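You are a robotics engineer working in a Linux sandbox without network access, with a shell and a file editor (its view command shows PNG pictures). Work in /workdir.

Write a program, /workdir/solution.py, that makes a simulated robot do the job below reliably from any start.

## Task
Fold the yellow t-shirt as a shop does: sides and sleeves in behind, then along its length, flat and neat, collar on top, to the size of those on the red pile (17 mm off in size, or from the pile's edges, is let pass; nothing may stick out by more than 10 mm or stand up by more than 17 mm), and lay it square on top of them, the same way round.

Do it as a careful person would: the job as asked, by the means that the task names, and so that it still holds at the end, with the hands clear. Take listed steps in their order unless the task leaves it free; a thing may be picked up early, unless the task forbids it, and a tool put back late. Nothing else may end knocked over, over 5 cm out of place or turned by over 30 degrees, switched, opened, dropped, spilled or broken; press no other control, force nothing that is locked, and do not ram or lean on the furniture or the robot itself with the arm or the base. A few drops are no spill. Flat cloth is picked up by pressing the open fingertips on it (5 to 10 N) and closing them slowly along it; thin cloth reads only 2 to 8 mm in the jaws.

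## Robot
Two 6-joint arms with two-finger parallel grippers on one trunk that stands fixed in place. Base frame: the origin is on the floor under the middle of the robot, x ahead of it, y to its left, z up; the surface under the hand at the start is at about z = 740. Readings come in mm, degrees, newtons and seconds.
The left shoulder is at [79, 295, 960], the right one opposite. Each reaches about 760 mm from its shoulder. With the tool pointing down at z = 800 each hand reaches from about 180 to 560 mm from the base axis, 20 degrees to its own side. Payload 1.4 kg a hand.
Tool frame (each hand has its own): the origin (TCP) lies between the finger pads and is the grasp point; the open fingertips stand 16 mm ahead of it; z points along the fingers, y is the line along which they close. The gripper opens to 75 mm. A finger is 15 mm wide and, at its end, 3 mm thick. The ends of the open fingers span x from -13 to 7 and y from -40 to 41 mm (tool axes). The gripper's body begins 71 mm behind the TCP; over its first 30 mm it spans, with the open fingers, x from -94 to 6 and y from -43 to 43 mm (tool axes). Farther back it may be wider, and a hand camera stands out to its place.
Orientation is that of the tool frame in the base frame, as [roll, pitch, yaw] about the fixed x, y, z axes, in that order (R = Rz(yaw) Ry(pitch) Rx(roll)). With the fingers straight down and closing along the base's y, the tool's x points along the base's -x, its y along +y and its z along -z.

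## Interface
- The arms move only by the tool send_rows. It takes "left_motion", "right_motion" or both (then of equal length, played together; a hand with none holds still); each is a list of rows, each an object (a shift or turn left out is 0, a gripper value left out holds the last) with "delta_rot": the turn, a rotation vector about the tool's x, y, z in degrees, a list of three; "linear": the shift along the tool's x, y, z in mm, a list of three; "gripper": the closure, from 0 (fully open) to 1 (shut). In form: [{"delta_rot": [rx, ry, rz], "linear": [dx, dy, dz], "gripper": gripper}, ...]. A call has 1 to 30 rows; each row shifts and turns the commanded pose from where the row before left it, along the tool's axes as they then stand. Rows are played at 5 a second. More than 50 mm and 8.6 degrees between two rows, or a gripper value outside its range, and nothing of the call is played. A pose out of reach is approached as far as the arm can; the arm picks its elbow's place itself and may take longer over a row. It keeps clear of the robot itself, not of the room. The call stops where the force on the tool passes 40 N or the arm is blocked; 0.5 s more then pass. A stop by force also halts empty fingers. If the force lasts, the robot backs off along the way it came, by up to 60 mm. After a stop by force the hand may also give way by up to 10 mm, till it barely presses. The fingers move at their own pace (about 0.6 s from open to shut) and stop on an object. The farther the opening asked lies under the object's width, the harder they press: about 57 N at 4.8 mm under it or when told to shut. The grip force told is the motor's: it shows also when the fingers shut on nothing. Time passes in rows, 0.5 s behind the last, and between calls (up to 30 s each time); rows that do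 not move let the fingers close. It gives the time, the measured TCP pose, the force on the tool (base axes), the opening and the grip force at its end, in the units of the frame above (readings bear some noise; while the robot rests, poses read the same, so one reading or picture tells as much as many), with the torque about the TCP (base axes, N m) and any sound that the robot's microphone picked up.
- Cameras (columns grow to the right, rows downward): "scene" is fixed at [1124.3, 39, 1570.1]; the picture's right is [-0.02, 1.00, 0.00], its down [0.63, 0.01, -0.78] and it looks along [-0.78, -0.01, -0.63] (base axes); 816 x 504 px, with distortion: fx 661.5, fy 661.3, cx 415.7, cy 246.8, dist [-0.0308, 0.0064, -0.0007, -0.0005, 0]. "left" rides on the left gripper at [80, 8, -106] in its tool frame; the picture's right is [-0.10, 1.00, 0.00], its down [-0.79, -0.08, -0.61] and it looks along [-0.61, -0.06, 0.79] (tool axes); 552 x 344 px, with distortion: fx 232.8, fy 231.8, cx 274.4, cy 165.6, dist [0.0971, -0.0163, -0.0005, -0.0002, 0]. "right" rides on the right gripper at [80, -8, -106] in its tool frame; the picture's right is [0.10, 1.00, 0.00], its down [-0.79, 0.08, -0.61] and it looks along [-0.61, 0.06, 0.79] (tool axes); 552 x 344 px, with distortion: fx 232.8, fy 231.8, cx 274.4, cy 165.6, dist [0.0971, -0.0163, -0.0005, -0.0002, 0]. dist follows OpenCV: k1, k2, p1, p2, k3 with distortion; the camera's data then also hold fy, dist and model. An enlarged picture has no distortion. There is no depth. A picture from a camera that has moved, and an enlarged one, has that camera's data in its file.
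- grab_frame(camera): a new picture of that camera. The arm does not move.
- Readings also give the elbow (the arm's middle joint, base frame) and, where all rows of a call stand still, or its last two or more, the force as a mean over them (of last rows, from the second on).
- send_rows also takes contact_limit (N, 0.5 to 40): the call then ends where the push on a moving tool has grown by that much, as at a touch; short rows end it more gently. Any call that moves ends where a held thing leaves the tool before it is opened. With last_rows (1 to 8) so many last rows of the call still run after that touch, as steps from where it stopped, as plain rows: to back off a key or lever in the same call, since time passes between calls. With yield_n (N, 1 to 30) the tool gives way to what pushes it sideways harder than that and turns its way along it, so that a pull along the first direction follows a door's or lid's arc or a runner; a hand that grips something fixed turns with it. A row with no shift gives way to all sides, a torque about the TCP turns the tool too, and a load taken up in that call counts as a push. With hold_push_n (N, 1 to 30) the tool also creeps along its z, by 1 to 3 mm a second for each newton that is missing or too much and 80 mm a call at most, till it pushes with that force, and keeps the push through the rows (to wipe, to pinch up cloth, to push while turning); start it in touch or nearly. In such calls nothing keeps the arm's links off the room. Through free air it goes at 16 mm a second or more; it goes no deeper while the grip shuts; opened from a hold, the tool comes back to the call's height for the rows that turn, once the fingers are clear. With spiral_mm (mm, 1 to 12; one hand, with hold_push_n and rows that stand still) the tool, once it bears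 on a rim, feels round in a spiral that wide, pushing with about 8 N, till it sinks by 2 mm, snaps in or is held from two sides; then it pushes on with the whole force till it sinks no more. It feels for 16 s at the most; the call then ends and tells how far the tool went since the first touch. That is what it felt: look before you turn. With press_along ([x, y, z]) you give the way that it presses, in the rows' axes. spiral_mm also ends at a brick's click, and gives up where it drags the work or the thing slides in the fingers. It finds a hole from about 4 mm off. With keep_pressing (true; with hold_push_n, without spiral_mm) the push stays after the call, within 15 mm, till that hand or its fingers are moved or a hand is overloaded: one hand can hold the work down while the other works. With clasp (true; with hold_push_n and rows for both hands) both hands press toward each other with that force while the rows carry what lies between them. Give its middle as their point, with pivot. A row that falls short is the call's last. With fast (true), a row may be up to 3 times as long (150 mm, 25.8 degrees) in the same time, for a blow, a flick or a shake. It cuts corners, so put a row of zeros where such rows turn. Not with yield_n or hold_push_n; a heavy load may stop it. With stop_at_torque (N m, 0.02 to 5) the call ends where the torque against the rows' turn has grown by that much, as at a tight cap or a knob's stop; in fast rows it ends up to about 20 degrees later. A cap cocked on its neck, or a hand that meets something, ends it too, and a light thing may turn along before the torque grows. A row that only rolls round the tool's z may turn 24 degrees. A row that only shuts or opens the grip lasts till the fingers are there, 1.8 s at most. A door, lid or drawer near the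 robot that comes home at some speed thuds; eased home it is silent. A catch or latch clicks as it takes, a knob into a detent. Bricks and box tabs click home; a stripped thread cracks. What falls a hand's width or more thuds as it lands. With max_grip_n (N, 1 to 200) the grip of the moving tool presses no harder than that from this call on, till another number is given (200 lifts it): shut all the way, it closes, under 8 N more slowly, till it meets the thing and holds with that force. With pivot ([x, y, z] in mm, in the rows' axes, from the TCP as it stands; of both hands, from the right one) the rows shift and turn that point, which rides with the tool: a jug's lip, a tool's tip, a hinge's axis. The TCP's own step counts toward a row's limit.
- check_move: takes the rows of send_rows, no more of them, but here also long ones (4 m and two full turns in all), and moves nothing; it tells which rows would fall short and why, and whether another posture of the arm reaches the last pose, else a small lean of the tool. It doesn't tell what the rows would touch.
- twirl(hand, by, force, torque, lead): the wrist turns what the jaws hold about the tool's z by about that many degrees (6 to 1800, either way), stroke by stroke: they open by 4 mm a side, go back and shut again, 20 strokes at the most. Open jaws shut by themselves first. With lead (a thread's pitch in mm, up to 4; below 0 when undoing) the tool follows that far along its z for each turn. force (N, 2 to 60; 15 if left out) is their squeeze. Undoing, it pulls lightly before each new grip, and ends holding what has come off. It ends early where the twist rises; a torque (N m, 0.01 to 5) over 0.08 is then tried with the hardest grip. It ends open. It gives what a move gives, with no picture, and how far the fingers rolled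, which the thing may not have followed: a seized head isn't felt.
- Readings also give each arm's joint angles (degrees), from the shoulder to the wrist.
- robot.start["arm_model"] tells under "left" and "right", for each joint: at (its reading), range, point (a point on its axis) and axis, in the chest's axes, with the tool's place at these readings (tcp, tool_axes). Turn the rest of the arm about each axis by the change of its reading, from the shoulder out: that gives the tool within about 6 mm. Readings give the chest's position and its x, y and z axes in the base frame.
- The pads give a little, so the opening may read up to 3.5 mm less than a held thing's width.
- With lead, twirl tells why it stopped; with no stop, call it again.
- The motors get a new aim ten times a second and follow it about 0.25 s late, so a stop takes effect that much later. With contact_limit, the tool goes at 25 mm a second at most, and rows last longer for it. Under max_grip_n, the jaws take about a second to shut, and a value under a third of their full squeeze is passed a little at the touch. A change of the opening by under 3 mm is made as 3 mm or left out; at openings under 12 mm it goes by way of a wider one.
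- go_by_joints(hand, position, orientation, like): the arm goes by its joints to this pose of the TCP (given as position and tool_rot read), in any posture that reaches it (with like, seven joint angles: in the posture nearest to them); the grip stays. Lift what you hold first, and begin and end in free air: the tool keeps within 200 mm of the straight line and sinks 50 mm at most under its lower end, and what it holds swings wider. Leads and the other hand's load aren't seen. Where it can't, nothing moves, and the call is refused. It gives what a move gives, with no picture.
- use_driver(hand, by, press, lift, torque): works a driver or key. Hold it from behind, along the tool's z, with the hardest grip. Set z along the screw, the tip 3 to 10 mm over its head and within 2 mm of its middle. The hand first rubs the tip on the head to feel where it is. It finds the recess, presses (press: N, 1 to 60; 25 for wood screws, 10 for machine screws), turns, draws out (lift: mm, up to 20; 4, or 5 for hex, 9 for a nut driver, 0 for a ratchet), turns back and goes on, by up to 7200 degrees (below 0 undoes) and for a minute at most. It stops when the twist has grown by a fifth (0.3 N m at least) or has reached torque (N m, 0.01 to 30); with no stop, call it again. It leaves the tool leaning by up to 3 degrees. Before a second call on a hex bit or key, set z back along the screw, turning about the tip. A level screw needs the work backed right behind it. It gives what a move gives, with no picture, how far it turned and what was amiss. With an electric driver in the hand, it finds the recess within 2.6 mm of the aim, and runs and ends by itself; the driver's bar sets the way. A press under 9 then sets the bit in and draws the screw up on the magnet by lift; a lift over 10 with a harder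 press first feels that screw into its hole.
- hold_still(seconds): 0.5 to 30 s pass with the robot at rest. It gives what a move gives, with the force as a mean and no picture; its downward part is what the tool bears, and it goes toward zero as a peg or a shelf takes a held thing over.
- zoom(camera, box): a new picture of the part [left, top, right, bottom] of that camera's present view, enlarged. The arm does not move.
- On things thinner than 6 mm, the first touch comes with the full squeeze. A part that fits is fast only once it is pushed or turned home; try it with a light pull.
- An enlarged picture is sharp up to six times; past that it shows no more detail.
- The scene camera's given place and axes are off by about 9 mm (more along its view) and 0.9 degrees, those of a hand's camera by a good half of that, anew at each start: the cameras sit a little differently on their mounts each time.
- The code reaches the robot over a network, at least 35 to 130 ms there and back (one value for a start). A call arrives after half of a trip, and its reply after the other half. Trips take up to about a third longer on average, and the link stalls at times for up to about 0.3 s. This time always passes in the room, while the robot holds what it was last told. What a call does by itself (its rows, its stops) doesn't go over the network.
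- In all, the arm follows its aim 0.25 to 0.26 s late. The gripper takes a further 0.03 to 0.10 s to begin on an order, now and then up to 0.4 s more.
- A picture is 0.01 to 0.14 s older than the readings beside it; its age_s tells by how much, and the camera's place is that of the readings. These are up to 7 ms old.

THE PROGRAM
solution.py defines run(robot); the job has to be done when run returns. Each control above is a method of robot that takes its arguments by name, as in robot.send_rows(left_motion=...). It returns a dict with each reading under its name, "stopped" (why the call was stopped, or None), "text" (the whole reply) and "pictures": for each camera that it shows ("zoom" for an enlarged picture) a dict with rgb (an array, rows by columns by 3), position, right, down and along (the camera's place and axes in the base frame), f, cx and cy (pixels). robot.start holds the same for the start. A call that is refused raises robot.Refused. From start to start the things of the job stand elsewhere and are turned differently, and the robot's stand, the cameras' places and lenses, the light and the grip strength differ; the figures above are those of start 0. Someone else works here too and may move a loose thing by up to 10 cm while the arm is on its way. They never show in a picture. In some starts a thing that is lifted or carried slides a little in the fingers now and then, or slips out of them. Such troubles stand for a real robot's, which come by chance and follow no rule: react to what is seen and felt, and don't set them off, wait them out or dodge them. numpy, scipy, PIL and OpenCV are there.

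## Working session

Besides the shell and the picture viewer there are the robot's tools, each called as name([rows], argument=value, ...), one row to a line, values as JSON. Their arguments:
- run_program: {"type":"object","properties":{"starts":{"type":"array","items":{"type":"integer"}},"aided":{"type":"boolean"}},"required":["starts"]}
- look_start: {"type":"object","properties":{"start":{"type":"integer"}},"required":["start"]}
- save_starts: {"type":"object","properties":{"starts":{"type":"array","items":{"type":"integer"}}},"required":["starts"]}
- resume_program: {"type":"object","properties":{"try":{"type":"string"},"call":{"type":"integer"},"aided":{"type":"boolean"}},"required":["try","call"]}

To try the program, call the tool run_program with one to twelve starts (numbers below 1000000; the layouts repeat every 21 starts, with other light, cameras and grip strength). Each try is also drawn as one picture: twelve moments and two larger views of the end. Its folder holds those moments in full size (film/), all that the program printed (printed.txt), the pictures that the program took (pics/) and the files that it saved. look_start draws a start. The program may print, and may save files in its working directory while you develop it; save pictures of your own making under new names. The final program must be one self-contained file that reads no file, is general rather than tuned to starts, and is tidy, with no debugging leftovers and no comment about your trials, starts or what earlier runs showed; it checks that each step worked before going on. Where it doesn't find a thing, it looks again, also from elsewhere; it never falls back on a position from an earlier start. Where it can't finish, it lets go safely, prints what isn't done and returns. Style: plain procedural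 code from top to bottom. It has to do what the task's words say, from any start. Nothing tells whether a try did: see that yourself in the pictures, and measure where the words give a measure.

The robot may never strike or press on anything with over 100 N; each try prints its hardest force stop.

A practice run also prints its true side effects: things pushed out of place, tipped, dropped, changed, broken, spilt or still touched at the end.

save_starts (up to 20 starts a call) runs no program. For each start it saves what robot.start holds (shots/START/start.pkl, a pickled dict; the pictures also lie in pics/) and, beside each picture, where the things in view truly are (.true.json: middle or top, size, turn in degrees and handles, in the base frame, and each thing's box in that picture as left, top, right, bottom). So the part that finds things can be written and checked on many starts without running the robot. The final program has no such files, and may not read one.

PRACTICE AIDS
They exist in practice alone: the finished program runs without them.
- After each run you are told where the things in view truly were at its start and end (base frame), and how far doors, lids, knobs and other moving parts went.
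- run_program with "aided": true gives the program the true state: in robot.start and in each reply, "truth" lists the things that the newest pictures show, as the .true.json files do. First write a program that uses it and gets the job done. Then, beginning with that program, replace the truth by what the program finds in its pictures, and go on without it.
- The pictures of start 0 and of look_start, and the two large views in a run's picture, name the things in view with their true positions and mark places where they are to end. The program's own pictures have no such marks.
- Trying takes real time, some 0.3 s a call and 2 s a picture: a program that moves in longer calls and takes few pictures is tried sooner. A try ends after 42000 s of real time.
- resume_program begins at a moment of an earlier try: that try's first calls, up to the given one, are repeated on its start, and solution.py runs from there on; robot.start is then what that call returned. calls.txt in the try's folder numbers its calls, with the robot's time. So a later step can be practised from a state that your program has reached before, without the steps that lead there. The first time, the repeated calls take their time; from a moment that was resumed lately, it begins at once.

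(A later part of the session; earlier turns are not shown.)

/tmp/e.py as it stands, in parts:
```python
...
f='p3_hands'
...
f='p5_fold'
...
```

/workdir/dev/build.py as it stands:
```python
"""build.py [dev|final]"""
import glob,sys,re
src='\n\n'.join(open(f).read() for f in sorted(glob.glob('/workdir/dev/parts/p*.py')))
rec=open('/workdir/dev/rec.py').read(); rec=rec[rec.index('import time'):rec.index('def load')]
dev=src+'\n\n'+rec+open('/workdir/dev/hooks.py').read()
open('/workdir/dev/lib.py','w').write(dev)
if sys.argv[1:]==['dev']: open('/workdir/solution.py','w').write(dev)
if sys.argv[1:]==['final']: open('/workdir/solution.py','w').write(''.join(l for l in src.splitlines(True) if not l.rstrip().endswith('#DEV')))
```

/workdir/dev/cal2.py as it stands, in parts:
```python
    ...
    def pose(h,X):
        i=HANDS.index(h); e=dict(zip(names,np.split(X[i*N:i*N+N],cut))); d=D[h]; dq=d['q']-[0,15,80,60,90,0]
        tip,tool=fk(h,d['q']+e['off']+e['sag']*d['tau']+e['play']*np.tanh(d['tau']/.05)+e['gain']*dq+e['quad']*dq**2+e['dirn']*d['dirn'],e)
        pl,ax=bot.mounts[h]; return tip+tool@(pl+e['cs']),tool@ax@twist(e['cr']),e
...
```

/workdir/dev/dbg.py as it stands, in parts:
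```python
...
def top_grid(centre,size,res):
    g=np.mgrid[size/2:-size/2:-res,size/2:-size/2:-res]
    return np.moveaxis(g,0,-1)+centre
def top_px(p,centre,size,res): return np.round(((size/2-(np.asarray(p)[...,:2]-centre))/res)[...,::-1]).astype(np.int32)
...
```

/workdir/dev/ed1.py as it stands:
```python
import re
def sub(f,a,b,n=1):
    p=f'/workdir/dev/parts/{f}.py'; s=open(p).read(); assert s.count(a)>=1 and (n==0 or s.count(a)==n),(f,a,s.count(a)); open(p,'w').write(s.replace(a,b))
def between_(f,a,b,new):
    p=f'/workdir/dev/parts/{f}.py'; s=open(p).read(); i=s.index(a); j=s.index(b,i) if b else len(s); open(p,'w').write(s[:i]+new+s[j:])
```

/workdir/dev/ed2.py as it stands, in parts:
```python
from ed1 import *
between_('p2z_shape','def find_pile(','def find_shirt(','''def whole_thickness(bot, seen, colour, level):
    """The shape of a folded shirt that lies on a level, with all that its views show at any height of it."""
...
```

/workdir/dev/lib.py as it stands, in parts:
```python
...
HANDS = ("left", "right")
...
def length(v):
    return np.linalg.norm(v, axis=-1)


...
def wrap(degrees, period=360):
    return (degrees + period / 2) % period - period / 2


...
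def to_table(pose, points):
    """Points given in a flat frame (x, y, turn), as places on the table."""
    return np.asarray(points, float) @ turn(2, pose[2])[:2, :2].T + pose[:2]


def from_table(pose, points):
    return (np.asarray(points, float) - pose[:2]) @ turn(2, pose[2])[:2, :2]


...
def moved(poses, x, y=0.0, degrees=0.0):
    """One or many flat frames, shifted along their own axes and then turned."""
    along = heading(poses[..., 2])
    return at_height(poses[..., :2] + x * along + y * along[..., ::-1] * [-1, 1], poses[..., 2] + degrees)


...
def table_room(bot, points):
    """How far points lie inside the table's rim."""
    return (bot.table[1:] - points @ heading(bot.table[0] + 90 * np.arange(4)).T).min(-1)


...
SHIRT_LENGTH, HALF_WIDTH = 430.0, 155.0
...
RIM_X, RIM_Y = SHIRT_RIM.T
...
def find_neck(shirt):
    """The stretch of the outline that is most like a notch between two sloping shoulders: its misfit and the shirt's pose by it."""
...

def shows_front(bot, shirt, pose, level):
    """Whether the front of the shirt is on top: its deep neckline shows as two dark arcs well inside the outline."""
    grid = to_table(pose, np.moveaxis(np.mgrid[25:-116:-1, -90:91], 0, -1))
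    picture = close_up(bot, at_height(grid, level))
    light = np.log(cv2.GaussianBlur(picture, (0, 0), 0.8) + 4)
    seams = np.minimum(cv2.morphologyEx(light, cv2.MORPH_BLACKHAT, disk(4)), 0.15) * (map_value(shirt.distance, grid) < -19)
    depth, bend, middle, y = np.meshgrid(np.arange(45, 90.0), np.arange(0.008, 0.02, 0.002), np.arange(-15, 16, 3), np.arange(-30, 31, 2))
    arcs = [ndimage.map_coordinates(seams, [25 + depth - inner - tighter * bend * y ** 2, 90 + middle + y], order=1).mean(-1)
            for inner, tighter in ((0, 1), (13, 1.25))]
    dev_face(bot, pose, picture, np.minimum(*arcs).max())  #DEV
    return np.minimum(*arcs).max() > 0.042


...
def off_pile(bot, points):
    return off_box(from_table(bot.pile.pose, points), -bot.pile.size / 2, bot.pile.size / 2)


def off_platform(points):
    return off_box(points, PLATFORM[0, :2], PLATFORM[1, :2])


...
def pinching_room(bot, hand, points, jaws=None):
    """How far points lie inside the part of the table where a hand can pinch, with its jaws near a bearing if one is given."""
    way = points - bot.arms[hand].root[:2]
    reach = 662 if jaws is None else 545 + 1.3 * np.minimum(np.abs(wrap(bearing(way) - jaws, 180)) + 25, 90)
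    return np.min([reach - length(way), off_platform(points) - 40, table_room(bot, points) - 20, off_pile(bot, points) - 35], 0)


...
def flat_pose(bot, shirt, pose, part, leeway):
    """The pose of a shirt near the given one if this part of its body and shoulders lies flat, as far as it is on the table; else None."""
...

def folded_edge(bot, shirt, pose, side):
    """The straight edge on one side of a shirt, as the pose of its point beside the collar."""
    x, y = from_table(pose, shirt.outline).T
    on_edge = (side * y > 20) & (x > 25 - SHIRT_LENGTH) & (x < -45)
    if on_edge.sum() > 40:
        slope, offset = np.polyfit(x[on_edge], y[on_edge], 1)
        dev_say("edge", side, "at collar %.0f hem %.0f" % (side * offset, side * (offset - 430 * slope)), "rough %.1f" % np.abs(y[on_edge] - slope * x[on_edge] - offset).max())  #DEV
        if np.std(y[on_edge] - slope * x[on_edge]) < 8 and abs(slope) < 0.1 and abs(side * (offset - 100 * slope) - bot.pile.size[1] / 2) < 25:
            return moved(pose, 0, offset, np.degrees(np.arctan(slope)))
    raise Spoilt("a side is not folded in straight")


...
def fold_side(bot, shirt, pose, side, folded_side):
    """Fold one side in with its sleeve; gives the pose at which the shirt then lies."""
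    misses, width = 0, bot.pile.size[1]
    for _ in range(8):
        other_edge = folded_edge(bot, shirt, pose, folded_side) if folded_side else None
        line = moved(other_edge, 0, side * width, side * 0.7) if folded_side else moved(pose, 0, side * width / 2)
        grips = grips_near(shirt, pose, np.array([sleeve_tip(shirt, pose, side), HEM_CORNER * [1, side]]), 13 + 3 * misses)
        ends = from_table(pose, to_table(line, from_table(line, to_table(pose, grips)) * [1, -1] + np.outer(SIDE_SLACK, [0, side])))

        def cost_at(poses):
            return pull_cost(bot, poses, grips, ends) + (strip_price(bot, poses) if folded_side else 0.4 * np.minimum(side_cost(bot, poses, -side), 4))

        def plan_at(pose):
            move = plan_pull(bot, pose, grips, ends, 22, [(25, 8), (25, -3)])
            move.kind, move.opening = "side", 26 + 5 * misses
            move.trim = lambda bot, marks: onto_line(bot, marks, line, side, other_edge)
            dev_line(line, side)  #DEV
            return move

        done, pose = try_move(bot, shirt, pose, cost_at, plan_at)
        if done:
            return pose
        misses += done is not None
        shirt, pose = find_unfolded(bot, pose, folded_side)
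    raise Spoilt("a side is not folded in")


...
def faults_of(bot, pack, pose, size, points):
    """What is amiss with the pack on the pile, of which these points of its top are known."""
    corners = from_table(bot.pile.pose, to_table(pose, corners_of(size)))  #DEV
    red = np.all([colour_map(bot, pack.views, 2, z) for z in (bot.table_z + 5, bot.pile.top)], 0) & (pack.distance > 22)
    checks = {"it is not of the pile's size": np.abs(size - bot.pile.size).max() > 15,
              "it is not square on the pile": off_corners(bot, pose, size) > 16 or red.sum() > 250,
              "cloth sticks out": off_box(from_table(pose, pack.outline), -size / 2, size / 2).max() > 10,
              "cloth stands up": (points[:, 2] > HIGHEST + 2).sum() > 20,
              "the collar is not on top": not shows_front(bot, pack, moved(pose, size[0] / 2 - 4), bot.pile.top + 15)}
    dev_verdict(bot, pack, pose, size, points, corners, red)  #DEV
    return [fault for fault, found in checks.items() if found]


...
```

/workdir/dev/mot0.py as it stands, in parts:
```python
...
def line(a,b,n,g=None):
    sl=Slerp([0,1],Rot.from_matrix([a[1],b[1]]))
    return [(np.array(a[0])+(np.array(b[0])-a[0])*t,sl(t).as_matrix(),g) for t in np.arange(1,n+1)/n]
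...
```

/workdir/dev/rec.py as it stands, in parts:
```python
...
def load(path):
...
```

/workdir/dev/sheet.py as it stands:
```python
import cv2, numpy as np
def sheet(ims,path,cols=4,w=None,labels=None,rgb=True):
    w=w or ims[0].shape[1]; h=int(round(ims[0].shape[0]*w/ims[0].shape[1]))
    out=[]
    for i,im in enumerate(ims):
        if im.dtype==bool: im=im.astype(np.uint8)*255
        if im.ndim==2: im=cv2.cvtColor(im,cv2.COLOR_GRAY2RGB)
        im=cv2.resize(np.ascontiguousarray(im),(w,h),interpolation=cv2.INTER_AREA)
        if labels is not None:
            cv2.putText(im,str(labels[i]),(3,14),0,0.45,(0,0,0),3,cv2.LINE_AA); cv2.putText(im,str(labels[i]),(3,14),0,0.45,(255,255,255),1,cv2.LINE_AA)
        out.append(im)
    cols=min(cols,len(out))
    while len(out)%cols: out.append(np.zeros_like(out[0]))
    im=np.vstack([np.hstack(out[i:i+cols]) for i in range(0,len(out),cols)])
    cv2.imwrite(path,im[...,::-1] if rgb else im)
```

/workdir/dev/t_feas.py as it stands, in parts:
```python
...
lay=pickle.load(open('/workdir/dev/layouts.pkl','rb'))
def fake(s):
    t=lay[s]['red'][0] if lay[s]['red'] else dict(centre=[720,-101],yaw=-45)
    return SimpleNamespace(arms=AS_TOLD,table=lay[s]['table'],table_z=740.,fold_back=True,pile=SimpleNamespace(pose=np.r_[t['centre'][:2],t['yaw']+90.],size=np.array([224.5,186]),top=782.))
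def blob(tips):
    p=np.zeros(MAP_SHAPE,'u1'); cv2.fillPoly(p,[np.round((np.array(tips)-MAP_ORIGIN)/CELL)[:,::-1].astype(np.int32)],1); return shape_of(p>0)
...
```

View /workdir/view/a.png

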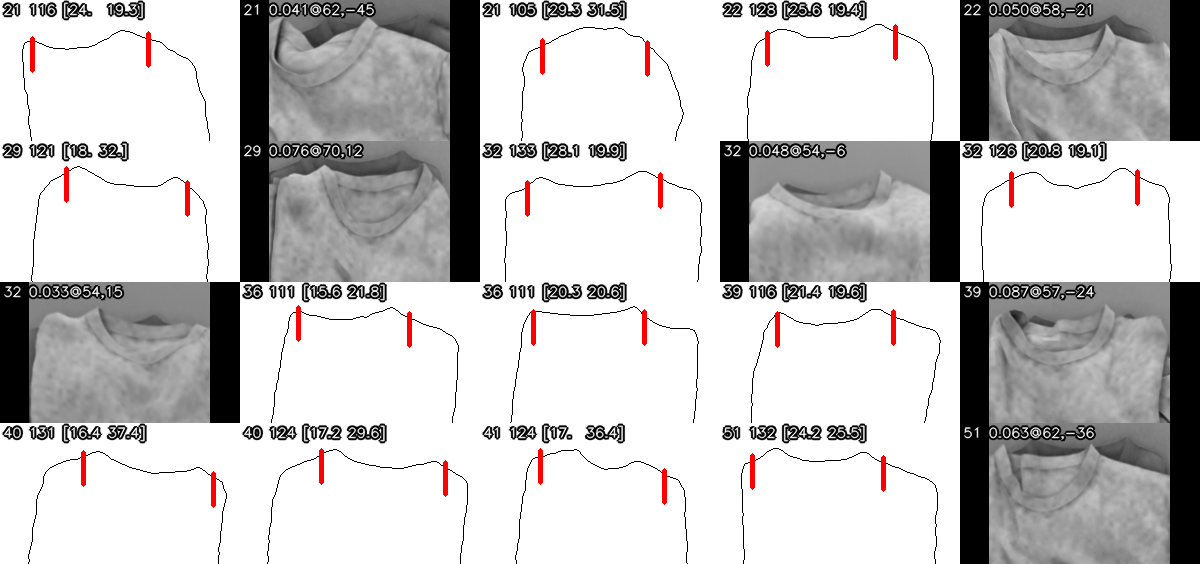

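```bash
cd /workdir/dev; cat > t_off.py <<'E'
from dbg import *
import glob,os
from t_feas import blob
for r in sorted(glob.glob('/workdir/runs/029_*')):
    L=[e for e in load(r) if e[1] in('note:look','note:move')]; n=r.split('start')[1]
    for i,e in enumerate(L[:-1]):
        if e[1]=='note:move' and e[2]['kind']=='side' and L[i-1][2]['what'] in('shoulders','hem','tug') and L[i+1][2]['what']=='side':
            a,b=L[i-1][2],L[i+1][2]; bot=SimpleNamespace(**a['bot']); A,B=blob(a['outline']),blob(b['outline'])
            import io,contextlib
            with contextlib.redirect_stdout(io.StringIO()):
                yoke=find_neck(A)[1]; pose=flat_pose(bot,A,yoke,True,20)
                if pose is None: print(n,'?'); continue
                side=np.sign(from_table(pose,np.array(b['marks'][0][:2]))[1]); p2=flat_pose(bot,B,pose,RIM_Y*side<55,30)
            T=[[t for t in k['truth'] if 'yellow' in t['name']][0] for k in(a,b)]; f=lambda p:from_table(pose,np.array(p)[...,:2])*[1,side]
            x,y=f(B.outline).T; E=[np.max(y[np.abs(x-c)<8]) for c in(-60,-140,-230,-320,-400)]
            far=lambda t:(lambda o:o[:2][o[:2,1].argmin()])(f(t['own_corners']))
            print(n,e[0],'side %d'%side,'yoke',f(yoke),'neck',f(T[0]['neck']),'->',f(T[1]['neck']),'far hem',far(T[0]),'->',far(T[1]),'edge',np.array(E),'pose2',None if p2 is None else np.r_[f(p2),side*wrap(p2[2]-pose[2])])
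E
./py t_off.py
```

```text
21 125 side -1 yoke [ 6.  -5.7] neck [-5.6 -6.7] -> [-10.6  -0.5] far hem [-429.3 -149.8] -> [-430.1 -146.3] edge [108.4 109.4 108.7 103.5  95.2] pose2 [ 0.5 -1.  -0.4]
22 174 side 1 yoke [-0.1  8. ] neck [-10.5   8.7] -> [-13.8  14.8] far hem [-427.7 -153.3] -> [-426.5 -161.8] edge [93.3 95.1 94.1 96.5 92.2] pose2 [-5.8  4.9  1.6]
26 116 side -1 yoke [-2.9  0.8] neck [-10.1   8.5] -> [-9.5  9.8] far hem [-422.2 -145.8] -> [-425.8 -139.7] edge [ 90.5  93.6  97.  100.3  96.1] pose2 [-1.8  3.5  0.1]
26 468 side -1 yoke [ 2.4 -8.7] neck [-9.3 -8.7] -> [-17.4  -2.4] far hem [-420.3 -146.1] -> [-428.4 -132.1] edge [ 94.   94.7 100.6 100.5  96.5] pose2 [-2.1  0.3 -1.3]
29 157 side -1 yoke [-3.5 -5.8] neck [-16.   -5.3] -> [-19.3   0.5] far hem [-419.4 -148.3] -> [-419.9 -145.6] edge [ 95.7  99.7 101.9  97.4  97.3] pose2 [0.7 9.2 0.5]
29 279 side -1 yoke [-5.5  8.5] neck [-13.1   6.9] -> [-14.8   8.3] far hem [-432.6 -162. ] -> [-434.3 -156.4] edge [96.5 93.1 95.8 95.9 82.1] pose2 [-6.   5.7  1.2]
32 130 side 1 yoke [-3.9  1.3] neck [-10.5  -1.2] -> [-14.5   8.1] far hem [-422.5 -148.9] -> [-429.1 -138.8] edge [96.  95.4 95.2 92.7 89.9] pose2 [-2.5  8.2 -0.1]
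32 378 side -1 yoke [-2.3 -8.7] neck [-15.1  -4.8] -> [-15.3  -2.6] far hem [-423.6 -148.8] -> [-425.8 -143.5] edge [101.  101.4 104.6 112.4 113.6] pose2 [-0.9  0.6 -0.3]
34 172 side -1 yoke [-1.1 -8.2] neck [-5. -6.] -> [-8.7  1.1] far hem [-417.8 -138.2] -> [-416.9 -137.7] edge [99.8 95.6 95.2 85.4 66.8] pose2 [0.3 4.5 1.3]
34 403 side -1 yoke [-1.4 -7.3] neck [-3.9 -7.4] -> [-10.8  -1.8] far hem [-424.2 -153.2] -> [-427.6 -145.9] edge [96.5 92.9 86.5 75.3 73. ] pose2 [-0.7  6.8  0.6]
39 304 side 1 yoke [-4.  13.5] neck [-12.4  14.4] -> [-13.5  16.1] far hem [-421.9 -149.1] -> [-425.5 -149. ] edge [90.4 94.8 99.  99.  98.3] pose2 [-6.1 10.5  2. ]
40 371 side 1 yoke [  3.3 -10.1] neck [-7.2 -3.6] -> [-9.6 -1.8] far hem [-425.  -154.1] -> [-429.4 -148.3] edge [ 98.1 100.4 103.6 103.8 102.5] pose2 [-0.7  1.4 -0.2]
41 129 side -1 yoke [-1.1  0.8] neck [-13.4   2.3] -> [-14.5   4.2] far hem [-405.4 -124.8] -> [-406.7 -119.9] edge [ 98.9  96.1 101.3 109.3 109.1] pose2 [-2.6 -0.3 -0.6]
51 254 side 1 yoke [-1.4  7.1] neck [-11.6   6.2] -> [-11.    8.3] far hem [-426.5 -149.3] -> [-428.3 -145.6] edge [78.9 80.2 79.3 77.9 74.3] pose2 [-1.9  7.4  0.9]
51 512 side 1 yoke [-5.7 13.7] neck [-15.9  11.7] -> [-14.5  11.2] far hem [-427.4 -150.5] -> [-432.3 -145.1] edge [ 97.   98.7  96.8 108.1 104.5] pose2 [-1.6  9.3  1.2]
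```

```bash
cd /workdir/dev; cat > /tmp/e.py <<'E'
import sys; sys.path.insert(0,'/workdir/dev')
from ed1 import *
f='p5_fold'
sub(f,"if folded_side else moved(pose, 0, side * width / 2)","if folded_side else moved(through_neck(shirt, pose), 0, side * width / 2)")
sub(f,"def folded_edge(bot",'''def through_neck(shirt, pose):
    """The pose of a flat shirt, turned about the middle of the hem so that its axis runs through the middle of the neck."""
    neck = from_table(pose, find_neck(shirt)[1][:2])
    swing = np.degrees(neck[1] / SHIRT_LENGTH) if length(neck) < 28 else 0
    return moved(moved(pose, -SHIRT_LENGTH, 0, swing), SHIRT_LENGTH)


def folded_edge(bot''')
f='p2z_shape'
sub(f,'''def shows_front(bot, shirt, pose, level):
    """Whether the front of the shirt is on top: its deep neckline shows as two dark arcs well inside the outline."""''','''def shows_front(bot, shirt, pose, level, aside=15, faintest=0.042):
    """Whether the front of the shirt is on top: its deep neckline shows as two dark arcs well inside the outline, at most so far aside."""''')
sub(f,"np.arange(-15, 16, 3), np.arange(-30","np.arange(-aside, aside + 1, 3), np.arange(-30")
sub(f,".max() > 0.042",".max() > faintest")
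sub('p6_pile',"bot.pile.top + 15)}","bot.pile.top + 15, 45, 0.03)}")
E
python3 /tmp/e.py; python3 build.py > /dev/null; cat > t_map.py <<'E'
from t_feas import *
ims=[];lab=[]
for s in map(int,sys.argv[1:]):
    bot=fake(s); g=top_grid(np.array([430.,0]),1500,3)[100:400]; im=np.full(g.shape[:2]+(3,),255,'u1')
    im[table_room(bot,g)>0]=200
    L,R=[pinching_room(bot,h,g)>0 for h in HANDS]; im[L]=(150,200,255); im[R]=(255,220,150); im[L&R]=(120,220,120)
    im[off_pile(bot,g)<0]=(220,40,40); im[off_platform(g)<0]=90
    P=lambda p:top_px(p,np.array([430.,0]),1500,3)-[0,100]
    cv2.line(im,tuple(P(bot.pile.pose[:2]).tolist()),tuple(P(to_table(bot.pile.pose,[110,0])).tolist()),(0,0,0),2)
    cv2.circle(im,tuple(P(np.array(lay[s]['yellow'][:2])).tolist()),30,(200,180,0),2)
    ims.append(im); lab.append(f'{s} {bot.pile.pose}')
sheet(ims,'/workdir/view/a.png',3,labels=lab)
E
./py t_map.py 14 16 17 0 11 13; ./py mock.py 14d 16d 17d 0d 2>&1 | sed -E 's/![^ ]*//g' | cut -c1-330
```

```text
14 dn 49s T134 line:1 ends:1 shoulders@127:3 SLIDE@120:1 SLIDE@102:1 side@102:2 SLIDE@87:2 side@87:1 SLIDE@124:2 SLIDE@140:2 length@-40:20 FAIL spoilt ["the shirt is not folded: the arms can't reach round it"]
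16 dn 56s T141 line:0 ends:1 shoulders@123:3 SLIDE@110:2 SLIDE@101:1 side@101:2 SLIDE@87:1 side@87:1 SLIDE@105:2 SLIDE@134:2 SLIDE@150:2 SLIDE@169:2 FAIL spoilt ["the shirt is not folded: the arms can't reach round it"]
17 dn 53s T173 line:0 ends:1 shoulders@143:2 SLIDE@90:3 side@90:1 SLIDE@90:1 side@90:1 SLIDE@-10:4 SLIDE@-118:2 SLIDE@-67:1 length@113:8 SLIDE@60:0 tow(141,250,0)@63:1 nudge@60:1 pat@60:0
0 dn 26s T145 line:0 ends:1 shoulders@157:1 side@157:3 SLIDE@-136:2 side@-136:2 SLIDE@-174:1 length@6:5 SLIDE@44:0 tow(150,251,0)@41:1 nudge@44:0 pat@44:0
```

View /workdir/view/a.png

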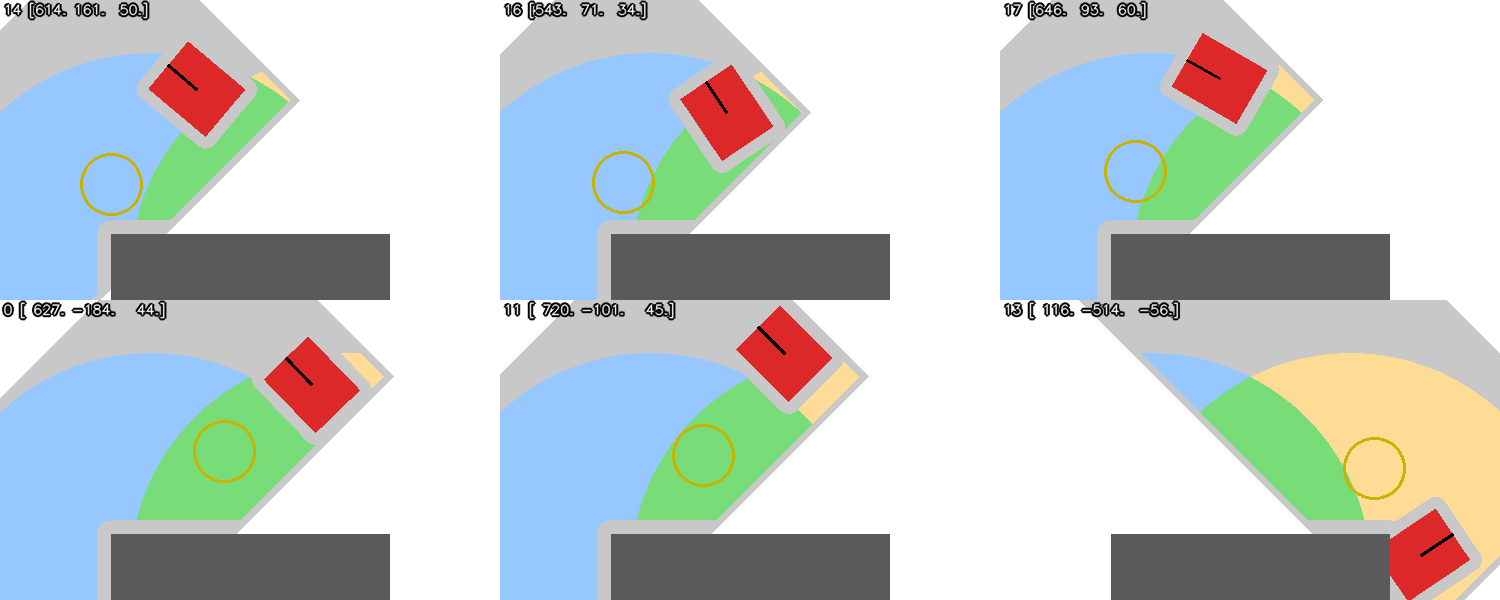

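```bash
cd /workdir; ls; ls dev dev/parts; wc -l dev/parts/*; cat dev/hooks.py
```

```text
dev
pics
runs
shots
solution.py
start0
view
dev:
__pycache__
both.sh
build.py
cal0.py
cal1.py
cal2.py
collars.pkl
dbg.py
ed1.py
ed2.py
ed3.py
ends.pkl
ex.py
ex2.py
hooks.py
kin.py
layouts.pkl
lib.py
mk16.py
mkset.py
mock.py
mot0.py
neckR.pkl
parts
parts_A
parts_A2
parts_old1
parts_old2
parts_old3
parts_old4
parts_old5
peeks.py
py
rec.py
set016.pkl
setA.pkl
sets.py
sheet.py
show.py
show2.py
show3.py
show4.py
show5.py
show6.py
show7.py
slides.pkl
summ.py
t_carry.py
t_cg.py
t_close.py
t_col.py
t_cuff.py
t_drag.py
t_face.py
t_face2.py
t_feas.py
t_fric.py
t_gap.py
t_h2.py
t_hard.py
t_height.py
t_held.py
t_hull.py
t_lay.py
t_lay2.py
t_layouts.py
t_map.py
t_match.py
t_neck.py
t_neck2.py
t_new.py
t_next.py
t_off.py
t_pile.py
t_pile2.py
t_pile3.py
t_pile4.py
t_plan.py
t_pose.py
t_rec.py
t_rep.py
t_scene.py
t_set.py
t_sh.py
t_slide.py
t_slide2.py
t_tip.py
t_tow.py
t_tow2.py
t_track.py
t_tug.py
t_tug2.py
t_verd.py
t_ws.py
t_x3.py
t_x4.py
t_x5.py
t_x6.py
v.py
vis0.py
x1.py
x2.py
x3.py
x4.py
x5.py
x6.py
x7.py
x8.py

dev/parts:
p0_head.py
p1_arm.py
p2_sight.py
p2z_shape.py
p3_hands.py
p4_spread.py
p5_fold.py
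p6_pile.py
p7_run.py
   110 dev/parts/p0_head.py
   215 dev/parts/p1_arm.py
   390 dev/parts/p2_sight.py
   227 dev/parts/p2z_shape.py
   430 dev/parts/p3_hands.py
   283 dev/parts/p4_spread.py
   223 dev/parts/p5_fold.py
   185 dev/parts/p6_pile.py
    27 dev/parts/p7_run.py
  2090 total
# ================= development hooks
import os, sys, time, pickle, traceback
np.set_printoptions(precision=1,suppress=True,linewidth=220)
try: START=int(os.getcwd().split('start')[-1].split('_')[0])
except Exception: START=0
DEV=SimpleNamespace(last='heap',marks=[],t0=time.time(),limit=200*60,peeks=True,spoilt=0)
def dev_say(*a): print(*a,flush=True)
def _things(bot,name): return [t for t in (getattr(bot.robot,'truth',None) or []) if name in t['name']]
def slim(bot):
    return {k:v for k,v in vars(bot).items() if k in('errors','arms','scene_errors','table','table_z','pile','mounts','casts','fingertips')}|{'lenses':{h:{k:v for k,v in l.items() if k!='rgb'} for h,l in bot.lenses.items()}}
def dev_pile(bot): print('PILE',bot.pile.pose,bot.pile.size,[(t['centre'],t['yaw']) for t in _things(bot,'red')])
def dev_look(bot,shirt,height):
    bot.robot.note('look',what=DEV.last,bot=slim(bot),views=[{a:b for a,b in vars(v).items() if a not in('masks','rgb')} for v in shirt.views],outline=shirt.outline,truth=bot.robot.truth,marks=DEV.marks,height=height)
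    y=_things(bot,'yellow'); print(f'LOOK #{bot.robot.n} after {DEV.last} t={(time.time()-DEV.t0)/60:.0f}min area',len(shirt.points)*4,'views',len(shirt.views),{k:y[0][k] for k in('centre','top_z')} if y else None,[t['centre'] for t in _things(bot,'red')] if height>40 else '',flush=True)
    DEV.marks=[]
    if getattr(DEV,'check',None): print('   after release',edge_beyond(bot,shirt.views[1:],*DEV.check)); DEV.check=None
    if time.time()-DEV.t0>DEV.limit: raise GiveUp('dev time limit')
def dev_neck(bot,pose):
    y=_things(bot,'yellow'); return ('neck',from_table(pose,y[0]['neck'][:2])) if y else ''
def dev_truth_face(bot,pose):
    y=_things(bot,'yellow')
    if not y: return None
    c=from_table(pose,np.array(y[0]['own_corners'])[:,:2])[:,1]; return bool(c[3]>c[2])
def dev_face(bot,pose,picture,score):
    face=dev_truth_face(bot,pose); bot.robot.note('collar',picture=picture.astype('f2'),face=face,pose=pose,after=DEV.last,neck=dev_neck(bot,pose)); print('FACE truly','up' if face else 'down','score %.3f'%score,'WRONG' if face!=(score>0.042) else '',dev_neck(bot,pose))
def dev_edge(bot,side,x,y):
    bins=[(a,(x>=a)&(x<a+80)) for a in range(-420,-30,80)]; print('   edge pts',side,len(x),' '.join(f'{a+40}:{np.median(y[m]):.0f}({m.sum()})' for a,m in bins if m.any()))
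def dev_line(line,side): DEV.line=line,side
def dev_trimmed(bot,move,marks,done):
    if done and move.trim:
        if move.kind=='side': move.trim(bot,marks); DEV.check=DEV.line
        print('   trimmed',{h:tip_now(bot,h)-m for h,m in marks.items()})
def dev_move(bot,move):
    DEV.last=getattr(move,'kind','slide'); slide=DEV.last=='slide'
    P={h:tip_pose(bot.arms[h],p[[0,-1 if slide else -3]]) for h,p in move.paths.items()}; DEV.marks=[p for t,_ in P.values() for p in t]
    print('MOVE',DEV.last,'strain %.1f'%move.strain,'cost %.1f'%getattr(move,'cost',0),getattr(move,'lay',getattr(move,'goal','')),*[f"{h} {t[0]}->{t[1]} jaws {bearing(T[:,:,1])} lean {np.degrees(np.arccos(-T[:,2,2]))}" for h,(t,T) in P.items()],getattr(move,'dev',''),flush=True)
    bot.robot.note('move',kind=DEV.last,paths=move.paths)
def dev_note(bot,what,move):
    i={'missed':0,'got':0,'slid':-1}.get(what,-3)
    print('  ',what,*[f"{h} {tip_now(bot,h)-tip_pose(bot.arms[h],p[i])[0]} w{bot.reply[h+'_gripper_width']}" for h,p in move.paths.items()],bot.reply['stopped'] or '',flush=True)
    if what in('missed','lost'): DEV.last+=' '+what; print(bot.reply['text'][:400])
    if what in('laid','lost','missed','slid') and DEV.peeks:
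        dev_peek(bot,np.mean([tip_now(bot,h) for h in move.paths],0),260,f'{DEV.last} {what}')
def dev_peek(bot,point,half,tag):
    lens=bot.robot.start['pictures']['scene']; v=SimpleNamespace(camera='scene',nudge=np.zeros(3),told=told_pose(lens)); W,H=816,504
    C,A=camera_pose(bot,v); c=pixels_of(lens,(point-C)@A); r=lens['f']*half/length(point-C)*np.array([1,H/W]); c=np.clip(c,r,[W,H]-r)
    try: bot.robot.zoom(camera='scene',box=np.clip(np.r_[c-r,c+r],0,[W,H,W,H]).astype(int).tolist()); bot.robot.note('peek',tag=tag)
    except Exception as e: print('peek',e)
def dev_folded(bot,shirt,pose,size):
    out=off_box(from_table(pose,shirt.outline),-size/2,size/2); print('FOLDED',pose,size,'out %.1f in %.1f'%(out.max(),out.min()),dev_neck(bot,pose)); bot.robot.note('box',pose=pose,size=size)
def dev_spoilt(bot,faults):
    print('SPOILT' if faults else 'DONE',*faults); DEV.spoilt+=1
def dev_heights(bot,pose,points):
    y=_things(bot,'yellow'); h=points[:,2]
    if len(h): print('HEIGHTS n',len(h),'median',np.median(h),'p99',np.percentile(h,99),'max',h.max(),'at',from_table(bot.pile.pose,points[h.argmax(),:2]),'true',y[0]['top_z']-782 if y else None)
    DEV.last='pats'
def dev_verdict(bot,pack,pose,size,points,corners,red):
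    y=_things(bot,'yellow'); r=[t for t in _things(bot,'red') if t['centre'][2]>760]
    print('VERDICT size',size-bot.pile.size,'corners',(corners-corners_of(bot.pile.size)).ravel(),'out %.1f'%off_box(from_table(pose,pack.outline),-size/2,size/2).max(),'red',red.sum())
    if y and r:
        P=np.r_[r[0]['centre'][:2],r[0]['yaw']+90.]; print('   true corners',from_table(P,np.array(y[0]['corners'])[:,:2]).ravel(),'neck',from_table(P,y[0]['neck'][:2]),'top',y[0]['top_z']-782)
V=SimpleNamespace()
_run=run
def run(robot):
    print(V)
    try: _run(Rec(robot))
    except Exception: traceback.print_exc(file=sys.stdout)
    print('END cpu',time.process_time(),'min',(time.time()-DEV.t0)/60); print(' '*3000)
```

```bash
cd /workdir/dev; cp -r parts parts_B; python3 build.py dev; wc -l ../solution.py; (timeout 200 ./py mock.py 2u 13d 2>&1 | tail -20); cat parts/p7_run.py; sed -n 1,40p parts/p0_head.py
```

```text
2203 ../solution.py
2 up 25s T124 line:0 ends:1 shoulders@-15:1 side@-15:1 SLIDE@58:2 side@58:1 SLIDE@178:2 length@-2:1 tow(167,263,0)@-0:0 pat@-0:0
13 dn 42s T136 line:0 ends:1 shoulders@-145:4 side@-145:2!gap15:travel<come_down[7] SLIDE@157:2!low-4:slide<sl[6]T SLIDE@124:1 side@124:1 SLIDE@-169:1 length@11:8 SLIDE@-56:1 tow(130,254,-0)@-57:1 pat@-57:0
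# ---------------------------------------------------------------- the job

def do_job(bot):
    """Spread, fold and stack the shirt, afresh while it doesn't come out well and there is time; gives what is amiss at the end."""
    survey(bot)
    find_pile(bot)
    while True:
        try:
            tow_onto_pile(bot, fold(bot, *spread(bot)))
            faults = tidy_on_pile(bot)
        except Spoilt as reason:
            faults = [str(reason)]
        dev_spoilt(bot, faults)  #DEV
        if not faults or bot.reply["time_s"] > PATIENCE - 400:
            return faults


def run(robot):
    bot = wake(robot)
    try:
        faults = do_job(bot)
    except (GiveUp, robot.Refused) as reason:
        faults = [str(reason)]
        if any(holding(bot, hand) for hand in HANDS):
            let_go(bot, {hand: [] for hand in HANDS})
    print("Not done: " + "; ".join(faults) if faults else "The shirt is folded and lies on the pile.")
    travel(bot, dict.fromkeys(HANDS, PARKED), FULL_OPENING)
"""Spread a crumpled yellow t-shirt, fold it as a shop does and lay it on the red pile.

Lengths are in mm and angles in degrees; places are in the robot's base frame.
"""
import itertools
from types import SimpleNamespace

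import cv2
import numpy as np
from scipy import ndimage
from scipy.optimize import least_squares, minimize
from scipy.spatial import cKDTree
from scipy.spatial.transform import Rotation

HANDS = ("left", "right")
SIDE = {"left": 1, "right": -1}
OTHER = {"left": "right", "right": "left"}
TABLE_HEIGHT = 740.0
PATIENCE = 1900.0                                        # seconds, after which no more is tried


class GiveUp(Exception):
    """A step could not be done; the text says which."""


class Spoilt(GiveUp):
    """The shirt doesn't lie as it should, and has to be spread out afresh."""


# ---------------------------------------------------------------- geometry

def turn(axis, degrees):
    """Rotation matrices about x, y or z (axis 0, 1 or 2)."""
    a = np.radians(np.asarray(degrees, float))
    i, j = (axis + 1) % 3, (axis + 2) % 3
    m = np.zeros(a.shape + (3, 3))
    m[..., axis, axis] = 1
    m[..., i, i] = m[..., j, j] = np.cos(a)
    m[..., j, i] = np.sin(a)
    m[..., i, j] = -np.sin(a)
```

```bash
cd /workdir/dev; sed -i 's/limit=200\*60/limit=215*60/' hooks.py; python3 build.py dev; grep -n "limit=" ../solution.py | head
```

```text
2141:DEV=SimpleNamespace(last='heap',marks=[],t0=time.time(),limit=215*60,peeks=True,spoilt=0)
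```

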